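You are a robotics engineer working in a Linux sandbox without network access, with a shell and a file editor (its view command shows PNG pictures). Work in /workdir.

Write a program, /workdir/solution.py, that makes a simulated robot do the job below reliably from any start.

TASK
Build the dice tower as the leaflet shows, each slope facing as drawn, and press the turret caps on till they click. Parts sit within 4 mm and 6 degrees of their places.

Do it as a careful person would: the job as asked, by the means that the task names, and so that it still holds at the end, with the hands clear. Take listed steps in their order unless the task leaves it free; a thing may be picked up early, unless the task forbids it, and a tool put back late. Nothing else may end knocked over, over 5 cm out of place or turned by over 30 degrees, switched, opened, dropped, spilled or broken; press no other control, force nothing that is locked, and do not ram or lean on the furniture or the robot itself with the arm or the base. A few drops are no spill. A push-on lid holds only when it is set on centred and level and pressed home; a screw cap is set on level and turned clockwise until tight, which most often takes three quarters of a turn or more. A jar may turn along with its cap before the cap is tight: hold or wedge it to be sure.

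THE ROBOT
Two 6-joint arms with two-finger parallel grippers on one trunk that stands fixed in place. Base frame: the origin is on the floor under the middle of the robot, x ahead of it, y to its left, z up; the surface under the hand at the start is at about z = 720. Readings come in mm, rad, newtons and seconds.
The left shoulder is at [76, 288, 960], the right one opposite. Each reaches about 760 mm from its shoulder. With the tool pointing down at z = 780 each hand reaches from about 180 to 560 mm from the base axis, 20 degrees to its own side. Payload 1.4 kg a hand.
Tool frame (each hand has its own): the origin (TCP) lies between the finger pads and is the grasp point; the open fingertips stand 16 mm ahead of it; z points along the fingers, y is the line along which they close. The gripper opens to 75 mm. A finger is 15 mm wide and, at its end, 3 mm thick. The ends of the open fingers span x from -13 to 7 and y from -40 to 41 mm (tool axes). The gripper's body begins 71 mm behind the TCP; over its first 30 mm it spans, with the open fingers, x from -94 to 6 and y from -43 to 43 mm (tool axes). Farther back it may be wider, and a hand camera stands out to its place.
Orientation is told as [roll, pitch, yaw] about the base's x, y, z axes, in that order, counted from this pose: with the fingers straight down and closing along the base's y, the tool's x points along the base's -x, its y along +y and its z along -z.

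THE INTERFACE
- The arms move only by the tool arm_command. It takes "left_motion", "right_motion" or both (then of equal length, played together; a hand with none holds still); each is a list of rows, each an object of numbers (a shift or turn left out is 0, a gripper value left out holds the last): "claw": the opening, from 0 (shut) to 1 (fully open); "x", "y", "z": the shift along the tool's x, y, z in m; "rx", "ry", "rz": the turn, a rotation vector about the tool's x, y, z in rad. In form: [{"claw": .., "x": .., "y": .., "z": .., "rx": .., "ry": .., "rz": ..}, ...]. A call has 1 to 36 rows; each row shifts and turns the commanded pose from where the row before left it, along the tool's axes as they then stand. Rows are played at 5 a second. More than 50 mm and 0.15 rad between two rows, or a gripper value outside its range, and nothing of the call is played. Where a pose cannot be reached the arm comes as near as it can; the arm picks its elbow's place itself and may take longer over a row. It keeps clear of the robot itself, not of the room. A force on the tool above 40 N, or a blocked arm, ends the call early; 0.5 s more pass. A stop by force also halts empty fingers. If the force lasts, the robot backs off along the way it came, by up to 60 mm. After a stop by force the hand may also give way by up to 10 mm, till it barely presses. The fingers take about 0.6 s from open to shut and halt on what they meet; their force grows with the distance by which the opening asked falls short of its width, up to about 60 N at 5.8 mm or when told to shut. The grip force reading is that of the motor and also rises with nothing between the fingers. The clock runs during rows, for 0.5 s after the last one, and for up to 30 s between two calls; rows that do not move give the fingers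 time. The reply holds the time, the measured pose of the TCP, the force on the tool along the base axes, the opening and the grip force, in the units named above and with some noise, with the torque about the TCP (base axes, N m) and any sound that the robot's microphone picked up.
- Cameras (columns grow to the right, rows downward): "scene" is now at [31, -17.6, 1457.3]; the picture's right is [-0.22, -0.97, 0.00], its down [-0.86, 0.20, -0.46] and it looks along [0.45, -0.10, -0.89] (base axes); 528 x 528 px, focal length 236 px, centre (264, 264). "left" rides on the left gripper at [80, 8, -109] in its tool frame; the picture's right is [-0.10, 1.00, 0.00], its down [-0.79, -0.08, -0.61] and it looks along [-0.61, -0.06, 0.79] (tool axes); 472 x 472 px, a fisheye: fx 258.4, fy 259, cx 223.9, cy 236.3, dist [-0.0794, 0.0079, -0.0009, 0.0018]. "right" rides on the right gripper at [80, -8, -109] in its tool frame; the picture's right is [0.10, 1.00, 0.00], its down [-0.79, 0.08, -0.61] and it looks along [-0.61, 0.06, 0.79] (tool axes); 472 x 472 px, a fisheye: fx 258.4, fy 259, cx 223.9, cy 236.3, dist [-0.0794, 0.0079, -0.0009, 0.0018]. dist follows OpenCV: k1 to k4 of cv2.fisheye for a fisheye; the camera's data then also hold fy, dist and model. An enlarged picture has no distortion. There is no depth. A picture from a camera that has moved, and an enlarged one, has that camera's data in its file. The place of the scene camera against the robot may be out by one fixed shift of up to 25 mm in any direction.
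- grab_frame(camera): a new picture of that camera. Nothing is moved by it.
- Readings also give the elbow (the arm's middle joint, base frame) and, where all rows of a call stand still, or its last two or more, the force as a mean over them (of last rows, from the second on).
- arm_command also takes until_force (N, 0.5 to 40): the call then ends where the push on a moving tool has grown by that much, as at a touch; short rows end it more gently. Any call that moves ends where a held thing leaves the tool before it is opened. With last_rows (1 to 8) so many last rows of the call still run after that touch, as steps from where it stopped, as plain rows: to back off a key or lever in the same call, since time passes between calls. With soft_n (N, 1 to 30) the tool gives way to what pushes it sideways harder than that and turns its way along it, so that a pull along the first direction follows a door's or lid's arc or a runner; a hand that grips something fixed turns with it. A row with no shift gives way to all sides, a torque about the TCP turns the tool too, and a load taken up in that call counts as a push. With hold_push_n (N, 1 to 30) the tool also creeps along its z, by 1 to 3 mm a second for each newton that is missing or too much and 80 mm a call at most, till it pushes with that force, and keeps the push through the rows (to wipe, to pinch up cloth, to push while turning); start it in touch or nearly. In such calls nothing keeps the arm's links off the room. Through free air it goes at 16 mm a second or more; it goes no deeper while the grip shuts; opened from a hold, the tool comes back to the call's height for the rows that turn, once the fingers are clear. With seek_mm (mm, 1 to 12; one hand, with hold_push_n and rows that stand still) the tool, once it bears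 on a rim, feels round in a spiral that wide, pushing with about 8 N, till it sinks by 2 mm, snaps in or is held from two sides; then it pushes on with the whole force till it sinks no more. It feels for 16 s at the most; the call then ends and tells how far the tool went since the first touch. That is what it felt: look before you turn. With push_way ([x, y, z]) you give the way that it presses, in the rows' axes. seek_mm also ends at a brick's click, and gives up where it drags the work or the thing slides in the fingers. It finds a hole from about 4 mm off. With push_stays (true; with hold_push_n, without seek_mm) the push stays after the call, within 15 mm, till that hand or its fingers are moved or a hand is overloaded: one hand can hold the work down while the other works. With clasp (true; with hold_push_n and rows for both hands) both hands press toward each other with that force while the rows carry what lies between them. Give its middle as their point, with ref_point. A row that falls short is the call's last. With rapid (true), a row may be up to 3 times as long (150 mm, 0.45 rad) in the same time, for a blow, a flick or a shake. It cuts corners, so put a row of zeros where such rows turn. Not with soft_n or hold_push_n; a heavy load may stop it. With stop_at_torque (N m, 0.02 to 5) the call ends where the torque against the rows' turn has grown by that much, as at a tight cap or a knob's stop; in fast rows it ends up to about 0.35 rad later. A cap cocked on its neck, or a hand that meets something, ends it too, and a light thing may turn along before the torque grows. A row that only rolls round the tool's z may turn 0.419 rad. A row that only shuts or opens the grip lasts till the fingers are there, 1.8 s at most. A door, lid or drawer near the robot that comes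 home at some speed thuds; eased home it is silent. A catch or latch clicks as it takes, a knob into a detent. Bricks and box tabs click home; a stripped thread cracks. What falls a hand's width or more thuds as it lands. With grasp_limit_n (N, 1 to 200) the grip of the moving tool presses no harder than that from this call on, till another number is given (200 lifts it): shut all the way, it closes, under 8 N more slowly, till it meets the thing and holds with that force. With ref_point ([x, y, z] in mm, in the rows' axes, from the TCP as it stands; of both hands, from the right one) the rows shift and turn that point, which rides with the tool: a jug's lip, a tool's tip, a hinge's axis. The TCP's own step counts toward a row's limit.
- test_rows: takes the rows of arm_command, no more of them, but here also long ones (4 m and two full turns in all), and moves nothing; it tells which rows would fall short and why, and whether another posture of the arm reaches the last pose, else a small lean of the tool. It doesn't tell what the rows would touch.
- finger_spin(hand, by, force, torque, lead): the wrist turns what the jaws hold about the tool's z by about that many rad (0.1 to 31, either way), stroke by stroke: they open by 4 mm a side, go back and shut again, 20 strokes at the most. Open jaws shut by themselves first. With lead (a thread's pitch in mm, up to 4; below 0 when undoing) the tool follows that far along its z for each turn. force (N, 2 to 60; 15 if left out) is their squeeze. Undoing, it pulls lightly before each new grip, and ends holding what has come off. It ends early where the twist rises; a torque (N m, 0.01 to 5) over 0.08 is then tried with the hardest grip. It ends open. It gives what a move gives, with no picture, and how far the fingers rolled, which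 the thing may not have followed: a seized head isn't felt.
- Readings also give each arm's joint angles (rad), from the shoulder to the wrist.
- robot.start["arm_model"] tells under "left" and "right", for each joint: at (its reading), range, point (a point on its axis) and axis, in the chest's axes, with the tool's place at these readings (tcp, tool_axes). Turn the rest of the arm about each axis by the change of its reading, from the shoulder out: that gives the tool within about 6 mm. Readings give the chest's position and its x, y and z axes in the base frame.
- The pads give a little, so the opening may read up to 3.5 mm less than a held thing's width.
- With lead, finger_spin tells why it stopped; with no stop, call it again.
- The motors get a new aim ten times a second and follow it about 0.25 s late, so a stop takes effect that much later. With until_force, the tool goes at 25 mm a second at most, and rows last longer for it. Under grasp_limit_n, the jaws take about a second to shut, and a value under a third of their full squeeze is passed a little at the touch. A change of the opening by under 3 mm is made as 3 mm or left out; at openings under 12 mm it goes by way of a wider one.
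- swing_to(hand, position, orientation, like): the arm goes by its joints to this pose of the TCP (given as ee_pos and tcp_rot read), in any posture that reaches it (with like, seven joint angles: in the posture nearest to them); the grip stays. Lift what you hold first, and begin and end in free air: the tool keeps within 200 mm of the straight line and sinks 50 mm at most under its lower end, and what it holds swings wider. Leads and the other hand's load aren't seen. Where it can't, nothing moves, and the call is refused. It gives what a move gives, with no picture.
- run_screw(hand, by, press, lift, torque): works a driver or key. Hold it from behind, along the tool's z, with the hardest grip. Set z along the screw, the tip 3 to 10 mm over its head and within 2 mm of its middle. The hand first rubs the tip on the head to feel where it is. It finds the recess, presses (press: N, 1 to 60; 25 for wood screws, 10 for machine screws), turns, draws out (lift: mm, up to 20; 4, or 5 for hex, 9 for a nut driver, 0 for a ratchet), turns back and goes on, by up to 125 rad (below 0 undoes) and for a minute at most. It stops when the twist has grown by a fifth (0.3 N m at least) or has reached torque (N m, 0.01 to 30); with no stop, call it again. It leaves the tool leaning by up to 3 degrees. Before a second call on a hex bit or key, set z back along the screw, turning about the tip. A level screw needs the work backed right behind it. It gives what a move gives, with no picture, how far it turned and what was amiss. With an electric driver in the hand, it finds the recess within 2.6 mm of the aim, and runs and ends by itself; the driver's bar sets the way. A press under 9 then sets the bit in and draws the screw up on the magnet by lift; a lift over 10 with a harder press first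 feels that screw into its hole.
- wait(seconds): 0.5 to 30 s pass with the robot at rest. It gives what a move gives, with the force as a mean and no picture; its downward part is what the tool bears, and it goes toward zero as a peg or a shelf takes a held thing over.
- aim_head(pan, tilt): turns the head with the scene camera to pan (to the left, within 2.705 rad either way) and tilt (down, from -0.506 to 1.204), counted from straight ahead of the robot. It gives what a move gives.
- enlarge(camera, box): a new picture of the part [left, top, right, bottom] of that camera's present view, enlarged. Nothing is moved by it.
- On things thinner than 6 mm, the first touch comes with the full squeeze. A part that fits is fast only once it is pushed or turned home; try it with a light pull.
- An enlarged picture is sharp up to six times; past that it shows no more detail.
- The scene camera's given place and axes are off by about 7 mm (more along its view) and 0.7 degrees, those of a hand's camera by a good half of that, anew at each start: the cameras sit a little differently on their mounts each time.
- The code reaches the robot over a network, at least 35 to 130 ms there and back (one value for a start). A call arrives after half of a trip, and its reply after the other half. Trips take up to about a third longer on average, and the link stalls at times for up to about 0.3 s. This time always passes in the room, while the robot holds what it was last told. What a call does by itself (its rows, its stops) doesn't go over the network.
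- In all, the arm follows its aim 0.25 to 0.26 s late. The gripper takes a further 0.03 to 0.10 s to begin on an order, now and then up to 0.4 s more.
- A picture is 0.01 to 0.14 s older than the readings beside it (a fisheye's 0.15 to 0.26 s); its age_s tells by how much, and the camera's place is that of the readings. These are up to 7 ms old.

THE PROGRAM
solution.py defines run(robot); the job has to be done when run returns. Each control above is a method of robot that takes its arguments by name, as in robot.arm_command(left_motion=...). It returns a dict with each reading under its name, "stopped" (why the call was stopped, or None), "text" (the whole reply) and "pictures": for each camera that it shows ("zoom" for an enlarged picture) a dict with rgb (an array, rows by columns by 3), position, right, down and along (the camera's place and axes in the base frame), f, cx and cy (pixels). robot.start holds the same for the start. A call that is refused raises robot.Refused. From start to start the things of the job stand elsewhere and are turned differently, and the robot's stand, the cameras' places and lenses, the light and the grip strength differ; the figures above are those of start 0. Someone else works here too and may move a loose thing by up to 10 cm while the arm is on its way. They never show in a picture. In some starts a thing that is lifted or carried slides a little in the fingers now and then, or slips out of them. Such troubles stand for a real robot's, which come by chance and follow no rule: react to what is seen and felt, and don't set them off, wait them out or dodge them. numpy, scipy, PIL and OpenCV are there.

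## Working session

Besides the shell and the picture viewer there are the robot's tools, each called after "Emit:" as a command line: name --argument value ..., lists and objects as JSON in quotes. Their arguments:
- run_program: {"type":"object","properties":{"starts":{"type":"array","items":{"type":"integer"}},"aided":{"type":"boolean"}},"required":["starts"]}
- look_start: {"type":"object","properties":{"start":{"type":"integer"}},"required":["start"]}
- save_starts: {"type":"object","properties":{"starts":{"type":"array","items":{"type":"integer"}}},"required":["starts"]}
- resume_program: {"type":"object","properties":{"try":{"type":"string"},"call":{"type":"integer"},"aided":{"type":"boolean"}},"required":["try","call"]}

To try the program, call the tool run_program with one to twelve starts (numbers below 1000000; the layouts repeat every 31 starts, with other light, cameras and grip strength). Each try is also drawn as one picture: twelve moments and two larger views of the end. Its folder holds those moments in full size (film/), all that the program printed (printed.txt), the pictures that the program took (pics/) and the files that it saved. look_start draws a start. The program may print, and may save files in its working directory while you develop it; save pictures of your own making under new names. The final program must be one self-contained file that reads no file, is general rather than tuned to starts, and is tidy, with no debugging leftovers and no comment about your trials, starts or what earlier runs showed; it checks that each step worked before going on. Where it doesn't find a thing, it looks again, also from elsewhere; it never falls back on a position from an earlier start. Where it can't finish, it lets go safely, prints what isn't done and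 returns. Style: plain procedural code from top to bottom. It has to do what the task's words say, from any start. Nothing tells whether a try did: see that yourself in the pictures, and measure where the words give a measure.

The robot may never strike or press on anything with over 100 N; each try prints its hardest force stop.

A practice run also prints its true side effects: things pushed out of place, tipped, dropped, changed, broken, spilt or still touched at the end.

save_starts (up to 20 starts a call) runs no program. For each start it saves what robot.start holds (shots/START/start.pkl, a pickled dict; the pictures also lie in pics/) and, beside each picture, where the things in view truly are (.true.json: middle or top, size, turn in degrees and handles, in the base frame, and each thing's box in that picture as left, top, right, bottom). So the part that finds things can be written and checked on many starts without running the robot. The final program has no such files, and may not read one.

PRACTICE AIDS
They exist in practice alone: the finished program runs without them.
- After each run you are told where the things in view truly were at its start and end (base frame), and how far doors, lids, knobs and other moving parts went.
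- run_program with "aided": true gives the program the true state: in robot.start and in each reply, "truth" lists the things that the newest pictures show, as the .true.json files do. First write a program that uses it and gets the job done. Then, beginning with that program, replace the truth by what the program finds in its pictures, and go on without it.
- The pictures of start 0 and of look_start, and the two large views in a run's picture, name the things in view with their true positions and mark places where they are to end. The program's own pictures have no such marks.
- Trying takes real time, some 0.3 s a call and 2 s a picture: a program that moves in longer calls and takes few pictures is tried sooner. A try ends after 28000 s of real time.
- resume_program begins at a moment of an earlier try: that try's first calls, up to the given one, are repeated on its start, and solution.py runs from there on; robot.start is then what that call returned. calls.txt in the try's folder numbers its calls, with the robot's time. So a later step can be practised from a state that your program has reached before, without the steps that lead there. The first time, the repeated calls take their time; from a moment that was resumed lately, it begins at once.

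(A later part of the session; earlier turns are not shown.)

Emit:
run_program --starts '[13,14,15,17,18,10]'

```text
start 13: the program ran to its end; ended at 2355 s after 1559 calls; force stops 0; side effects: tower fence is still touched; picture: runs/020_start13/film.png
truly, at the start (base frame, mm): dice tower base middle [537.0, -74.0, 792.0], turned 69.0 degrees; dice ramp middle [319.0, -153.0, 742.0], turned 80.0 degrees; dice chute middle [373.0, -35.0, 742.0], turned -71.0 degrees; dice chute middle [363.0, 320.0, 750.0], turned 35.0 degrees; corner post middle [296.0, -283.0, 813.0], turned -97.0 degrees; corner post middle [290.0, -338.0, 813.0], turned -97.0 degrees; corner post middle [283.0, -392.0, 813.0], turned -97.0 degrees; corner post middle [276.0, -447.0, 813.0], turned -97.0 degrees; wall panel middle [475.0, -305.0, 794.0], turned -7.0 degrees; wall panel middle [462.0, -414.0, 794.0], turned -7.0 degrees; gate panel middle [455.0, -469.0, 794.0], turned -7.0 degrees; window panel middle [468.0, -360.0, 794.0], turned -7.0 degrees; tower crown middle [558.0, 162.0, 741.0], turned 27.0 degrees; end fence middle [356.0, -331.0, 745.0], turned -97.0 degrees; turret cap middle [268.0, 7.0, 731.0], turned -121.0 degrees; turret cap middle [429.0, 227.0, 739.0], turned -129.0 degrees
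truly, at the end (base frame, mm): dice tower base middle [465.0, -38.0, 792.0], turned -14.0 degrees; dice ramp middle [319.0, -153.0, 742.0], turned 80.0 degrees; dice chute middle [329.0, 468.0, 742.0], turned 82.0 degrees; dice chute middle [363.0, 320.0, 750.0], turned 35.0 degrees; corner post middle [296.0, -283.0, 813.0], turned -97.0 degrees; corner post middle [289.0, -338.0, 813.0], turned -97.0 degrees; corner post middle [283.0, -393.0, 813.0], turned -97.0 degrees; corner post middle [276.0, -447.0, 813.0], turned -97.0 degrees; wall panel middle [475.0, -305.0, 794.0], turned -7.0 degrees; wall panel middle [461.0, -414.0, 794.0], turned -7.0 degrees; gate panel middle [455.0, -469.0, 794.0], turned -7.0 degrees; window panel middle [468.0, -360.0, 794.0], turned -7.0 degrees; tower crown middle [558.0, 162.0, 741.0], turned 27.0 degrees; end fence middle [573.0, -67.0, 771.0], turned -104.0 degrees; turret cap middle [268.0, 7.0, 731.0], turned -121.0 degrees; turret cap middle [431.0, 225.0, 739.0], turned -40.0 degrees
Trying again: the chute is not where it was.
Trying again: the right arm cannot hold the fence over its place.
Trying again: the right arm cannot hold the fence over its place.
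Trying again: the right arm cannot hold the fence over its place.
Trying again: the right arm cannot hold the fence over its place.
Trying again: the right arm cannot hold the fence over its place.
bot))
         ~~~~^^^^^^^^^^^^^^^
  File "solution.py", line 2165, in run
    persist()
    ~~~~~~~^^
  File "solution.py", line 2275, in persist
    try: _persist()
         ~~~~~~~~^^
  File "solution.py", line 2122, in persist
    if do_step():
       ~~~~~~~^^
  File "solution.py", line 2232, in outer
    try: r = inner(*a, **k)
             ~~~~~^^^^^^^^^
  File "solution.py", line 2109, in do_step
    return hop(begun[:1] or parts, [seat])
  File "solution.py", line 2030, in hop
    (build_in if place.step else set_down)(arm, place, end)
    ~~~~~~~~~~~~~~~~~~~~~~~~~~~~~~~~~~~~~~^^^^^^^^^^^^^^^^^
  File "solution.py", line 2327, in build_in
    raise KeyError('done')
KeyError: 'done'

calls 1559 sim 2354.9 real 5133 cpu 173

start 14: the program ran to its end; ended at 1536 s after 981 calls; force stops 0; side effects: tower fence is still touched; picture: runs/020_start14/film.png
truly, at the start (base frame, mm): dice tower base middle [556.0, -45.0, 792.0], turned 42.0 degrees; dice ramp middle [348.0, -78.0, 742.0], turned 44.0 degrees; dice chute middle [630.0, 309.0, 747.0], turned -104.0 degrees; dice chute middle [338.0, 158.0, 750.0], turned 3.0 degrees; corner post middle [379.0, -274.0, 813.0], turned -102.0 degrees; corner post middle [367.0, -327.0, 813.0], turned -102.0 degrees; corner post middle [355.0, -381.0, 813.0], turned -102.0 degrees; corner post middle [343.0, -435.0, 813.0], turned -102.0 degrees; wall panel middle [555.0, -313.0, 794.0], turned -12.0 degrees; wall panel middle [531.0, -420.0, 794.0], turned -12.0 degrees; gate panel middle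 [519.0, -474.0, 794.0], turned -12.0 degrees; window panel middle [543.0, -366.0, 794.0], turned -12.0 degrees; tower crown middle [522.0, 198.0, 741.0], turned -90.0 degrees; end fence middle [434.0, -327.0, 745.0], turned -102.0 degrees; turret cap middle [296.0, 255.0, 731.0], turned 137.0 degrees; turret cap middle [461.0, 301.0, 739.0], turned 107.0 degrees
truly, at the end (base frame, mm): dice tower base middle [453.0, -97.0, 792.0], turned -13.0 degrees; dice ramp middle [393.0, 461.0, 742.0], turned 149.0 degrees; dice chute middle [630.0, 309.0, 747.0], turned -104.0 degrees; dice chute middle [338.0, 158.0, 750.0], turned 3.0 degrees; corner post middle [379.0, -274.0, 813.0], turned -102.0 degrees; corner post middle [367.0, -327.0, 813.0], turned -102.0 degrees; corner post middle [355.0, -381.0, 813.0], turned -102.0 degrees; corner post middle [343.0, -435.0, 813.0], turned -102.0 degrees; wall panel middle [554.0, -313.0, 794.0], turned -12.0 degrees; wall panel middle [531.0, -420.0, 794.0], turned -12.0 degrees; gate panel middle [519.0, -474.0, 794.0], turned -12.0 degrees; window panel middle [543.0, -366.0, 794.0], turned -12.0 degrees; tower crown middle [522.0, 198.0, 741.0], turned -90.0 degrees; end fence middle [563.0, -122.0, 781.0], turned -103.0 degrees; turret cap middle [296.0, 255.0, 731.0], turned 137.0 degrees; turret cap middle [461.0, 301.0, 739.0], turned 107.0 degrees
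Trying again: the right arm cannot hold the fence over its place.
bot))
         ~~~~^^^^^^^^^^^^^^^
  File "solution.py", line 2165, in run
    persist()
    ~~~~~~~^^
  File "solution.py", line 2275, in persist
    try: _persist()
         ~~~~~~~~^^
  File "solution.py", line 2122, in persist
    if do_step():
       ~~~~~~~^^
  File "solution.py", line 2232, in outer
    try: r = inner(*a, **k)
             ~~~~~^^^^^^^^^
  File "solution.py", line 2109, in do_step
    return hop(begun[:1] or parts, [seat])
  File "solution.py", line 2030, in hop
    (build_in if place.step else set_down)(arm, place, end)
    ~~~~~~~~~~~~~~~~~~~~~~~~~~~~~~~~~~~~~~^^^^^^^^^^^^^^^^^
  File "solution.py", line 2327, in build_in
    raise KeyError('done')
KeyError: 'done'

calls 981 sim 1535.5 real 3406 cpu 105

start 15: the program ran to its end; ended at 1215 s after 839 calls; force stops 0; side effects: tower fence is still touched; picture: runs/020_start15/film.png
truly, at the start (base frame, mm): dice tower base middle [625.0, -60.0, 792.0], turned -123.0 degrees; dice ramp middle [442.0, -126.0, 742.0], turned -90.0 degrees; dice chute middle [427.0, 398.0, 747.0], turned 98.0 degrees; dice chute middle [361.0, 124.0, 747.0], turned -175.0 degrees; corner post middle [393.0, -296.0, 813.0], turned -89.0 degrees; corner post middle [395.0, -351.0, 813.0], turned -89.0 degrees; corner post middle [396.0, -406.0, 813.0], turned -89.0 degrees; corner post middle [397.0, -461.0, 813.0], turned -89.0 degrees; wall panel middle [573.0, -291.0, 794.0], turned 1.0 degrees; wall panel middle [576.0, -401.0, 794.0], turned 1.0 degrees; gate panel middle [577.0, -456.0, 794.0], turned 1.0 degrees; window panel middle [574.0, -346.0, 794.0], turned 1.0 degrees; tower crown middle [559.0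, 170.0, 741.0], turned 22.0 degrees; end fence middle [459.0, -334.0, 745.0], turned -89.0 degrees; turret cap middle [408.0, 499.0, 731.0], turned 81.0 degrees; turret cap middle [515.0, 277.0, 739.0], turned -42.0 degrees
truly, at the end (base frame, mm): dice tower base middle [466.0, -125.0, 792.0], turned -15.0 degrees; dice ramp middle [430.0, 286.0, 750.0], turned -2.0 degrees; dice chute middle [427.0, 398.0, 747.0], turned 98.0 degrees; dice chute middle [361.0, 124.0, 747.0], turned -175.0 degrees; corner post middle [393.0, -296.0, 813.0], turned -89.0 degrees; corner post middle [395.0, -351.0, 813.0], turned -89.0 degrees; corner post middle [396.0, -406.0, 813.0], turned -89.0 degrees; corner post middle [397.0, -461.0, 813.0], turned -89.0 degrees; wall panel middle [573.0, -291.0, 794.0], turned 1.0 degrees; wall panel middle [576.0, -401.0, 794.0], turned 1.0 degrees; gate panel middle [577.0, -456.0, 794.0], turned 1.0 degrees; window panel middle [574.0, -346.0, 794.0], turned 1.0 degrees; tower crown middle [559.0, 170.0, 741.0], turned 22.0 degrees; end fence middle [576.0, -152.0, 779.0], turned 75.0 degrees; turret cap middle [408.0, 499.0, 731.0], turned 81.0 degrees; turret cap middle [515.0, 274.0, 739.0], turned -89.0 degrees
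bot))
         ~~~~^^^^^^^^^^^^^^^
  File "solution.py", line 2165, in run
    persist()
    ~~~~~~~^^
  File "solution.py", line 2275, in persist
    try: _persist()
         ~~~~~~~~^^
  File "solution.py", line 2122, in persist
    if do_step():
       ~~~~~~~^^
  File "solution.py", line 2232, in outer
    try: r = inner(*a, **k)
             ~~~~~^^^^^^^^^
  File "solution.py", line 2109, in do_step
    return hop(begun[:1] or parts, [seat])
  File "solution.py", line 2030, in hop
    (build_in if place.step else set_down)(arm, place, end)
    ~~~~~~~~~~~~~~~~~~~~~~~~~~~~~~~~~~~~~~^^^^^^^^^^^^^^^^^
  File "solution.py", line 2327, in build_in
    raise KeyError('done')
KeyError: 'done'

calls 839 sim 1215.0 real 2809 cpu 86

start 17: the program ran to its end; ended at 1262 s after 846 calls; force stops 0; side effects: tower fence is still touched; picture: runs/020_start17/film.png
truly, at the start (base frame, mm): dice tower base middle [624.0, -120.0, 792.0], turned -123.0 degrees; dice ramp middle [373.0, -197.0, 742.0], turned 5.0 degrees; dice chute middle [460.0, 280.0, 750.0], turned 23.0 degrees; dice chute middle [539.0, 388.0, 742.0], turned -18.0 degrees; corner post middle [396.0, -343.0, 813.0], turned -88.0 degrees; corner post middle [398.0, -398.0, 813.0], turned -88.0 degrees; corner post middle [400.0, -453.0, 813.0], turned -88.0 degrees; corner post middle [402.0, -508.0, 813.0], turned -88.0 degrees; wall panel middle [576.0, -336.0, 794.0], turned 2.0 degrees; wall panel middle [580.0, -446.0, 794.0], turned 2.0 degrees; gate panel middle [582.0, -501.0, 794.0], turned 2.0 degrees; window panel middle [578.0, -391.0, 794.0], turned 2.0 degrees; tower crown middle [614.0, 121.0, 741.0], turned 83.0 degrees; end fence middle [463.0, -381.0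, 745.0], turned -88.0 degrees; turret cap middle [746.0, 429.0, 731.0], turned -31.0 degrees; turret cap middle [525.0, 237.0, 743.0], turned -90.0 degrees
truly, at the end (base frame, mm): dice tower base middle [481.0, -66.0, 792.0], turned -15.0 degrees; dice ramp middle [373.0, -197.0, 742.0], turned 5.0 degrees; dice chute middle [460.0, 280.0, 750.0], turned 23.0 degrees; dice chute middle [539.0, 388.0, 742.0], turned -18.0 degrees; corner post middle [396.0, -343.0, 813.0], turned -88.0 degrees; corner post middle [398.0, -398.0, 813.0], turned -88.0 degrees; corner post middle [400.0, -453.0, 813.0], turned -88.0 degrees; corner post middle [402.0, -508.0, 813.0], turned -88.0 degrees; wall panel middle [576.0, -336.0, 794.0], turned 2.0 degrees; wall panel middle [580.0, -446.0, 794.0], turned 2.0 degrees; gate panel middle [582.0, -501.0, 794.0], turned 2.0 degrees; window panel middle [578.0, -391.0, 794.0], turned 2.0 degrees; tower crown middle [614.0, 121.0, 741.0], turned 83.0 degrees; end fence middle [588.0, -95.0, 776.0], turned 75.0 degrees; turret cap middle [746.0, 429.0, 731.0], turned -31.0 degrees; turret cap middle [525.0, 237.0, 743.0], turned -90.0 degrees
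bot))
         ~~~~^^^^^^^^^^^^^^^
  File "solution.py", line 2165, in run
    persist()
    ~~~~~~~^^
  File "solution.py", line 2275, in persist
    try: _persist()
         ~~~~~~~~^^
  File "solution.py", line 2122, in persist
    if do_step():
       ~~~~~~~^^
  File "solution.py", line 2232, in outer
    try: r = inner(*a, **k)
             ~~~~~^^^^^^^^^
  File "solution.py", line 2109, in do_step
    return hop(begun[:1] or parts, [seat])
  File "solution.py", line 2030, in hop
    (build_in if place.step else set_down)(arm, place, end)
    ~~~~~~~~~~~~~~~~~~~~~~~~~~~~~~~~~~~~~~^^^^^^^^^^^^^^^^^
  File "solution.py", line 2327, in build_in
    raise KeyError('done')
KeyError: 'done'

calls 846 sim 1262.0 real 2744 cpu 81

start 18: the program ran to its end; ended at 1144 s after 718 calls; force stops 0; side effects: tower fence is still touched; picture: runs/020_start18/film.png
truly, at the start (base frame, mm): dice tower base middle [498.0, -143.0, 792.0], turned 144.0 degrees; dice ramp middle [571.0, 413.0, 742.0], turned -167.0 degrees; dice chute middle [351.0, 193.0, 750.0], turned 116.0 degrees; dice chute middle [317.0, 45.0, 747.0], turned 137.0 degrees; corner post middle [324.0, -338.0, 813.0], turned -98.0 degrees; corner post middle [316.0, -393.0, 813.0], turned -98.0 degrees; corner post middle [308.0, -447.0, 813.0], turned -98.0 degrees; corner post middle [301.0, -501.0, 813.0], turned -98.0 degrees; wall panel middle [502.0, -364.0, 794.0], turned -8.0 degrees; wall panel middle [487.0, -473.0, 794.0], turned -8.0 degrees; gate panel middle [479.0, -527.0, 794.0], turned -8.0 degrees; window panel middle [494.0, -418.0, 794.0], turned -8.0 degrees; tower crown middle [534.0, 114.0, 741.0], turned 175.0 degrees; end fence middle [383.0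, -387.0, 745.0], turned -98.0 degrees; turret cap middle [228.0, 39.0, 731.0], turned -165.0 degrees; turret cap middle [448.0, 256.0, 739.0], turned 125.0 degrees
truly, at the end (base frame, mm): dice tower base middle [457.0, -130.0, 792.0], turned -15.0 degrees; dice ramp middle [571.0, 413.0, 742.0], turned -167.0 degrees; dice chute middle [351.0, 193.0, 750.0], turned 116.0 degrees; dice chute middle [317.0, 45.0, 747.0], turned 137.0 degrees; corner post middle [324.0, -338.0, 813.0], turned -98.0 degrees; corner post middle [316.0, -393.0, 813.0], turned -98.0 degrees; corner post middle [308.0, -447.0, 813.0], turned -98.0 degrees; corner post middle [300.0, -501.0, 813.0], turned -98.0 degrees; wall panel middle [502.0, -364.0, 794.0], turned -8.0 degrees; tower crown middle [534.0, 114.0, 741.0], turned 175.0 degrees; end fence middle [569.0, -161.0, 780.0], turned -105.0 degrees; turret cap middle [228.0, 39.0, 731.0], turned -165.0 degrees; turret cap middle [448.0, 256.0, 739.0], turned 125.0 degrees; turret cap middle [230.0, 214.0, 728.0], turned 153.0 degrees; leaflet middle [762.0, -72.0, 853.0], turned -86.0 degrees; chute parts board middle [405.0, 195.0, 724.0], turned -90.0 degrees
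Trying again: the right arm did not get there (stopped in row 7 (right hand): the held thing left the tool; the commanded pose is now the measured one).
Trying again: the right arm cannot hold the fence over its place.
bot))
         ~~~~^^^^^^^^^^^^^^^
  File "solution.py", line 2165, in run
    persist()
    ~~~~~~~^^
  File "solution.py", line 2275, in persist
    try: _persist()
         ~~~~~~~~^^
  File "solution.py", line 2122, in persist
    if do_step():
       ~~~~~~~^^
  File "solution.py", line 2232, in outer
    try: r = inner(*a, **k)
             ~~~~~^^^^^^^^^
  File "solution.py", line 2109, in do_step
    return hop(begun[:1] or parts, [seat])
  File "solution.py", line 2030, in hop
    (build_in if place.step else set_down)(arm, place, end)
    ~~~~~~~~~~~~~~~~~~~~~~~~~~~~~~~~~~~~~~^^^^^^^^^^^^^^^^^
  File "solution.py", line 2327, in build_in
    raise KeyError('done')
KeyError: 'done'

calls 718 sim 1144.2 real 2570 cpu 88

start 10: the program ran to its end; ended at 1837 s after 1156 calls; force stops 0; side effects: tower fence is still touched; picture: runs/020_start10/film.png
truly, at the start (base frame, mm): dice tower base middle [583.0, -122.0, 792.0], turned -84.0 degrees; dice ramp middle [373.0, 223.0, 750.0], turned 110.0 degrees; dice chute middle [416.0, 346.0, 747.0], turned -128.0 degrees; dice chute middle [623.0, 217.0, 747.0], turned 80.0 degrees; corner post middle [367.0, -344.0, 813.0], turned -101.0 degrees; corner post middle [357.0, -398.0, 813.0], turned -101.0 degrees; corner post middle [346.0, -452.0, 813.0], turned -101.0 degrees; corner post middle [336.0, -506.0, 813.0], turned -101.0 degrees; wall panel middle [544.0, -378.0, 794.0], turned -11.0 degrees; wall panel middle [523.0, -486.0, 794.0], turned -11.0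 degrees; gate panel middle [513.0, -540.0, 794.0], turned -11.0 degrees; window panel middle [533.0, -432.0, 794.0], turned -11.0 degrees; tower crown middle [391.0, -40.0, 733.0], turned 19.0 degrees; end fence middle [423.0, -396.0, 745.0], turned -101.0 degrees; turret cap middle [507.0, 23.0, 728.0], turned -175.0 degrees; turret cap middle [442.0, 139.0, 739.0], turned 84.0 degrees
truly, at the end (base frame, mm): dice tower base middle [444.0, -88.0, 792.0], turned -15.0 degrees; dice ramp middle [373.0, 223.0, 750.0], turned 110.0 degrees; dice chute middle [416.0, 346.0, 747.0], turned -128.0 degrees; dice chute middle [623.0, 217.0, 747.0], turned 80.0 degrees; corner post middle [367.0, -344.0, 813.0], turned -101.0 degrees; corner post middle [356.0, -398.0, 813.0], turned -101.0 degrees; corner post middle [346.0, -452.0, 813.0], turned -101.0 degrees; corner post middle [336.0, -506.0, 813.0], turned -101.0 degrees; wall panel middle [544.0, -378.0, 794.0], turned -11.0 degrees; wall panel middle [523.0, -486.0, 794.0], turned -11.0 degrees; gate panel middle [512.0, -540.0, 794.0], turned -11.0 degrees; window panel middle [533.0, -432.0, 794.0], turned -11.0 degrees; tower crown middle [500.0, 231.0, 741.0], turned 82.0 degrees; end fence middle [553.0, -118.0, 781.0], turned 74.0 degrees; turret cap middle [507.0, 23.0, 728.0], turned -175.0 degrees; turret cap middle [441.0, 142.0, 739.0], turned 104.0 degrees
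Trying again: the right arm cannot hold the fence over its place.
bot))
         ~~~~^^^^^^^^^^^^^^^
  File "solution.py", line 2165, in run
    persist()
    ~~~~~~~^^
  File "solution.py", line 2275, in persist
    try: _persist()
         ~~~~~~~~^^
  File "solution.py", line 2122, in persist
    if do_step():
       ~~~~~~~^^
  File "solution.py", line 2232, in outer
    try: r = inner(*a, **k)
             ~~~~~^^^^^^^^^
  File "solution.py", line 2109, in do_step
    return hop(begun[:1] or parts, [seat])
  File "solution.py", line 2030, in hop
    (build_in if place.step else set_down)(arm, place, end)
    ~~~~~~~~~~~~~~~~~~~~~~~~~~~~~~~~~~~~~~^^^^^^^^^^^^^^^^^
  File "solution.py", line 2327, in build_in
    raise KeyError('done')
KeyError: 'done'

calls 1156 sim 1837.0 real 4087 cpu 112
```

```bash
cd /workdir; for s in 14 15 18; do echo "== $s"; paste - - < runs/020_start$s/fence.txt | sed 's/base moved//; s/grip \[[^]]*\]//; s/ calls /c/; s/hover //; s/  */ /g; s/ jig//g' | cut -c1-170; done
```

```text
== 14
 [0.0 0.0 0.0] 	way 0 off +0 yaw +0.0 12c6s rel [-0.7 -1.1 2.8 -0.5 0.5 0.1] peck 19.5 down 13.5 0.3
 [0.5 -0.8 -0.2] 	way 1 off +0 yaw +0.0 9c6s rel [0.6 -1.2 3.0 0.0 -1.4 0.3] peck 21.9 17.1 down 12.7 0.1
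 [-1.9 0.5 0.1] 	way 2 off +0 yaw +0.0 16c12s rel [0.6 -1.7 3.3 -0.4 0.7 0.0] peck 22.1 22.5 22.7 18.9 down 20.3 18.1
 [0.7 -0.1 -0.2] 	way 3 off +0 yaw +0.0 12c10s rel [-0.6 -1.5 4.3 -0.5 -0.0 0.2] peck 19.9 seek -1.7 33s down 13.8 0.1
 [0.7 -2.7 -0.4] 	way 0 off +1 yaw +0.7 16c12s rel [0.6 -1.6 3.9 0.1 0.1 -0.0] peck 21.9 22.2 22.0 21.8 21.7
 [0.0 0.6 0.1] 	way 1 off -1 yaw +0.7 9c5s rel [0.4 -1.3 3.6 -0.7 1.1 -0.0] peck 21.3 21.5 21.5 21.4 21.3
 [-1.3 0.3 -0.0] 	way 2 off +0 yaw +0.0 17c14s rel [2.2 -1.9 3.2 -0.0 -0.1 -0.0] peck 21.6 21.9 22.0 21.9 22.3
 [-0.0 0.5 0.0] 	way 3 off +1 yaw -0.7 17c14s rel [0.5 -1.3 4.1 0.5 -0.2 -0.1] peck 22.0 seek 16.6 35s down 21.0 19.3
 [0.5 -1.3 -0.2] 	way 0 off +1 yaw +0.0 23c19s rel [-0.4 -0.8 3.1 0.3 0.7 0.2] peck 22.3 22.8 21.6 21.4 21.2
 [-0.1 -0.1 -0.0] 	way 1 off +0 yaw +0.0 19c17s rel [0.1 -0.9 2.8 0.1 -1.6 -0.2] peck 21.6 22.1 16.1 down 10.6 0.0
 [5.5 -0.2 -0.3] 	way 2 off +1 yaw -0.7 29c29s rel [0.7 -0.7 3.5 -1.4 0.5 -0.0] peck 22.4 22.4 18.0 down 10.9 -1.0
 [-4.5 -0.8 0.0] 	way 3 off -1 yaw +0.7 8c4s rel [0.6 -0.4 1.3 0.5 -0.2 -0.2] peck 21.7 seek 20.3 24s
 [-0.8 0.2 0.1] 	way 0 off +0 yaw +0.0 14c13s rel [0.8 -1.1 2.4 0.6 0.5 0.3] peck 19.9 14.8 down 14.6 0.4
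 [0.3 0.0 -0.0] 	way 1 off +1 yaw +0.0 21c17s rel [0.5 -1.3 3.1 -0.0 -0.1 -0.1] peck 22.9 23.6 18.9 down 15.7 -0.2
 [4.8 1.5 -0.0] 	way 2 off -1 yaw -0.7 54c62s rel [-0.4 -0.7 3.6 -1.3 -0.0 0.2] peck 21.2 21.6 21.5 19.5 down 13.9 -0.8
 [-5.2 -1.0 0.0] 	way 3 off +0 yaw +0.0 19c14s rel [1.6 -1.0 3.0 -0.0 -0.0 -0.1] peck 18.0 down 12.4 0.2
 [-0.1 0.4 0.1] 	way 0 off -1 yaw -0.7 11c8s rel [1.4 -1.8 4.0 0.0 0.1 0.0] peck 22.0 22.4 22.6 22.0 19.2 down 20.3 4.4
 [-1.5 -0.6 0.1] 	way 1 off +1 yaw +0.0 18c16s rel [0.3 -0.4 2.4 -0.0 -0.9 0.2] peck 22.2 21.9 21.6 21.4 21.4
 [2.5 0.8 -0.1] 	way 2 off +0 yaw +0.0 54c60s rel [0.6 -0.9 2.9 -3.2 -0.5 0.3] peck 21.9 22.3 16.0 down 13.2 -0.2
 [-2.9 0.5 0.2] 	way 3 off -1 yaw -0.7 15c11s rel [1.6 -1.4 3.6 -0.1 -0.2 0.0] peck 21.5 seek 16.9 32s down 20.3 18.4
 [0.9 -1.5 -0.2] 	way 0 off -1 yaw +0.7 27c22s rel [0.8 -1.7 3.3 -0.2 -0.4 -0.2] peck 22.1 22.3 22.1 22.2 22.3
 [-0.1 0.1 0.1] 	way 1 off +0 yaw +0.0 11c9s rel [1.5 -0.9 2.5 0.3 0.8 -0.1] peck 22.0 22.4 15.9 down 12.5 0.0
 [3.2 0.2 -0.1] 	way 2 off +1 yaw -0.7 36c40s rel [-0.3 -0.4 2.9 -2.4 0.7 0.1] peck 22.2 22.4 22.7 16.5 down 13.9 -0.9
 [-3.6 -0.6 -0.2] 	way 3 off +1 yaw +0.0 15c11s rel [0.1 -1.1 3.2 1.3 0.2 -0.1] peck 21.9 seek 15.7 32s down 20.2 18.7
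== 15
 [0.0 0.0 0.0] 	way 0 off +0 yaw +0.0 19c13s rel [-0.6 1.1 3.8 0.4 0.7 0.0] peck 19.6 15.7 down 14.9 3.5
 [-0.6 0.4 -0.0] 	way 1 off +0 yaw +0.0 26c24s rel [-0.0 0.8 1.5 -0.4 -0.1 -0.0] peck 18.5 down 13.9 0.0
 [-0.1 -1.3 -0.5] 	way 2 off +0 yaw +0.0 35c38s rel [-1.0 2.5 5.1 -0.2 0.3 0.1] peck 21.8 22.2 22.2 22.2 22.9
 [-0.3 0.0 0.2] 	way 3 off +0 yaw +0.0 14c9s rel [-1.1 1.2 3.2 0.1 -0.1 -0.1] peck 17.2 down 14.2 -0.2
 [1.7 -0.0 -0.1] 	way 0 off -1 yaw +0.0 8c4s rel [-0.7 0.8 2.5 0.9 0.2 0.1] peck 21.5 21.7 16.6 down 11.9 -0.2
 [-1.7 -0.1 -0.2] 	way 1 off -1 yaw +0.0 33c31s rel [-0.4 1.8 3.2 -0.6 0.3 0.0] peck 20.5 20.8 20.6 14.6 down 11.6 0.6
 [0.7 -0.5 0.3] 	way 2 off +0 yaw +0.0 15c11s rel [-0.2 1.9 4.0 1.2 0.4 0.0] peck 21.9 22.2 22.4 22.5 18.9 down 21.2 18.7
 [-0.8 0.2 -0.1] 	way 3 off -1 yaw +0.0 32c25s rel [-2.4 1.8 5.4 -0.5 0.4 -0.1] peck 21.9 seek 13.6 36s down 13.4 1.3
 [0.4 -0.6 -0.1] 	way 0 off +1 yaw +0.0 54c59s rel [-1.2 1.2 4.0 -0.1 0.9 -0.0] peck 22.4 22.8 22.8 22.7 15.6 down 20.8 6.6
 [-1.4 -1.0 -0.4] 	way 1 off +0 yaw +0.0 20c18s rel [-1.5 1.2 4.0 -0.2 1.1 0.1] peck 21.4 21.2 12.5 down 17.3 0.4
 [0.4 -0.1 -0.1] 	way 2 off +1 yaw +0.0 20c19s rel [0.3 1.6 2.8 0.8 -0.9 -0.1] peck 22.7 22.9 18.3 down 10.5 0.1
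 [-0.9 0.5 0.1] 	way 3 off -1 yaw +0.0 21c16s rel [-0.8 1.6 4.9 0.4 -0.9 0.1] peck 23.0 seek 15.2 36s down 17.5 15.6
 [0.1 -0.3 -0.0] 	way 0 off +0 yaw +0.0 13c11s rel [-1.3 1.2 3.4 0.5 1.7 -0.1] peck 17.2 down 13.6 0.2
 [0.1 -0.8 -0.2] 	way 1 off -1 yaw +0.7 9c5s rel [-0.2 1.2 3.7 -0.3 -1.4 0.3] peck 21.5 21.8 21.7 21.7 21.6
 [0.5 -0.6 -0.0] 	way 2 off -1 yaw -0.7 38c34s rel [0.2 1.5 2.6 0.2 -0.2 -0.1] peck 22.2 22.4 22.4 22.3 22.6
 [-1.3 0.5 0.0] 	way 3 off +0 yaw +0.0 18c15s rel [-0.2 1.0 3.4 -0.7 0.0 -0.0] peck 21.3 seek 0.0 22s down 15.4 0.6
 [0.3 -0.7 -0.3] 	way 0 off +1 yaw -0.7 20c14s rel [-1.3 1.0 3.0 0.0 -0.1 0.2] peck 22.0 23.9 22.2 21.8 18.1 down 15.9 -0.1
 [0.4 -1.0 -0.2] 	way 1 off +1 yaw +0.0 28c27s rel [-1.2 2.0 5.3 -0.0 -0.9 0.1] peck 21.9 22.2 17.5 down 16.5 0.1
 [0.0 -0.7 -0.2] 	way 2 off +0 yaw +0.0 34c37s rel [-0.6 -0.1 1.3 1.2 0.4 0.1] peck 21.6 22.8 22.7 18.7 down 20.5 9.8
 [-1.3 -0.5 -0.2] 	way 3 off +1 yaw +0.0 18c15s rel [0.8 1.0 3.2 -0.2 -1.0 -0.2] peck 23.1 seek 17.9 28s down 20.3 18.5
 [0.1 -1.3 -0.3] 	way 0 off +1 yaw -0.7 21c20s rel [-1.2 1.6 3.0 -0.4 0.5 0.0] peck 22.1 22.6 22.4 22.5 18.0 down 19.7 7.8
 [-1.6 -0.2 -0.3] 	way 1 off +0 yaw +0.0 23c23s rel [0.3 1.6 4.3 -0.3 0.4 -0.3] peck 23.1 23.0 17.5 down 14.3 0.0
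 [0.6 0.6 0.1] 	way 2 off -1 yaw +0.7 10c7s rel [-0.3 2.2 3.9 0.8 -0.5 -0.1] peck 17.2 down 21.3 19.1
 [-0.7 0.1 -0.0] 	way 3 off -1 yaw +0.0 26c20s rel [-0.5 1.1 4.1 -0.2 0.0 0.1] peck 22.9 seek 15.1 40s down 19.9 17.4
== 18
 [0.0 0.0 0.0] 	way 0 off +0 yaw +0.0 29c27s rel [0.2 -1.0 2.9 -2.2 -0.8 -0.0] peck 22.8 23.0 23.1 22.9 23.1
 [-1.9 0.3 0.0] 	way 1 off +0 yaw +0.0 24c22s rel [1.6 -1.6 4.1 0.6 1.1 0.1] peck 21.8 17.3 down 12.1 -0.0
 [0.6 -0.6 -0.1] 	way 2 off +0 yaw +0.0 11c9s rel [1.1 -1.9 3.5 -0.4 -0.8 0.0] peck 21.8 22.0 22.0 22.1 21.9
 [-0.6 -0.1 -0.1] 	way 3 off +0 yaw +0.0 11c5s rel [1.5 -1.2 4.1 0.0 0.0 0.1] peck 22.0 seek 16.4 12s down 13.4 0.4
 [0.3 -1.0 -0.1] 	way 0 off +1 yaw -0.7 18c16s rel [0.3 -1.4 3.4 1.3 -0.5 -0.0] peck 21.9 22.0 18.5 down 14.6 1.0
 [-0.1 -0.4 -0.1] 	way 1 off -1 yaw +0.0 11c9s rel [1.2 -1.4 3.7 0.0 1.1 0.2] peck 17.3 down 13.0 -0.0
 [-0.0 1.0 0.1] 	way 2 off +0 yaw +0.0 23c20s rel [-1.1 -1.9 3.2 -0.7 0.7 -0.3] peck 21.7 21.7 16.9 down 20.7 18.7
 [-0.8 -0.9 -0.2] 	way 3 off +1 yaw -0.7 10c7s rel [-0.5 -1.0 3.3 1.4 0.4 -0.0] peck 22.0 seek 14.4 28s down 19.7 18.4
 [-0.1 -1.2 -0.4] 	way 0 off -1 yaw -0.7 9c6s rel [-0.3 -1.3 3.3 0.1 0.1 0.0] peck 21.9 22.0 21.8 21.7 21.6
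 [0.3 -0.5 -0.1] 	way 1 off +0 yaw +0.0 18c16s rel [0.6 -0.7 2.3 -0.4 -0.4 0.0] peck 22.3 21.6 14.8 down 13.6 -0.0
 [0.2 -0.6 0.1] 	way 2 off +1 yaw +0.7 23c24s rel [0.6 -0.0 1.4 -0.6 0.3 0.2] peck 21.9 21.9 21.8 20.0 down 14.1 -0.5
 [0.0 -0.6 -0.2] 	way 3 off +1 yaw +0.0 15c11s rel [1.2 -1.7 3.5 -0.4 -0.3 0.1] peck 21.9 seek 13.9 23s down 15.1 0.9
 [-0.8 1.0 0.2] 	way 0 off +0 yaw +0.0 7c2s rel [0.4 -2.0 5.3 0.1 -1.3 0.1] peck 19.3 down 14.6 0.1
 [0.0 -0.5 -0.1] 	way 1 off +1 yaw +0.7 19c18s rel [-0.6 -1.0 2.3 -0.1 1.9 -0.0] peck 22.0 21.4 21.3 21.6 21.5
 [1.1 -0.4 -0.2] 	way 2 off +1 yaw -0.7 21c21s rel [0.8 -0.7 1.6 -0.8 -0.1 0.0] peck 22.0 22.1 18.7 down 21.0 19.1
 [-1.1 -0.3 0.1] 	way 3 off +0 yaw +0.0 12c6s rel [1.1 -1.6 3.4 0.4 -0.7 -0.1] peck 19.0 down 14.5 -0.0
 [-0.1 0.5 -0.1] 	way 0 off -1 yaw +0.0 14c10s rel [-0.1 -1.4 3.1 -0.3 0.1 -0.3] peck 21.9 21.9 17.0 down 12.6 0.9
 [-0.4 -0.1 -0.0] 	way 1 off +1 yaw +0.7 11c9s rel [1.5 -1.5 4.0 -0.2 0.9 0.0] peck 22.0 22.2 20.3 15.9 down 11.3 -0.2
 [0.5 -2.1 -0.3] 	way 2 off +0 yaw +0.0 22c22s rel [1.3 -1.2 4.6 -1.7 -0.5 0.1] peck 21.6 21.8 19.1 down 14.9 -0.4
 [0.2 1.0 0.1] 	way 3 off -1 yaw +0.0 8c4s rel [1.0 -0.8 2.3 -0.3 -0.2 0.3] peck 21.6 seek 13.5 25s down 20.3 16.8
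 [0.1 -3.0 -0.8] 	way 0 off -1 yaw +0.7 7c2s rel [0.4 -0.7 2.2 0.1 -0.0 -0.0] peck 21.7 21.8 16.3 down 14.3 0.0
 [-0.7 0.8 0.1] 	way 1 off +0 yaw +0.0 28c25s rel [-0.5 -1.6 4.5 -0.5 0.2 -0.1] peck 20.1 20.2 20.3 20.4 20.1
 [0.1 -0.9 -0.1] 	way 2 off +1 yaw +0.0 12c10s rel [0.7 -1.3 3.9 -1.3 -0.5 -0.2] peck 21.7 21.9 22.0 17.2 down 14.0 -0.1
 [0.5 -0.6 -0.0] 	way 3 off +1 yaw +0.7 11c9s rel [-0.2 -1.4 3.9 0.1 0.4 -0.0] peck 21.8 seek 21.6 30s
```

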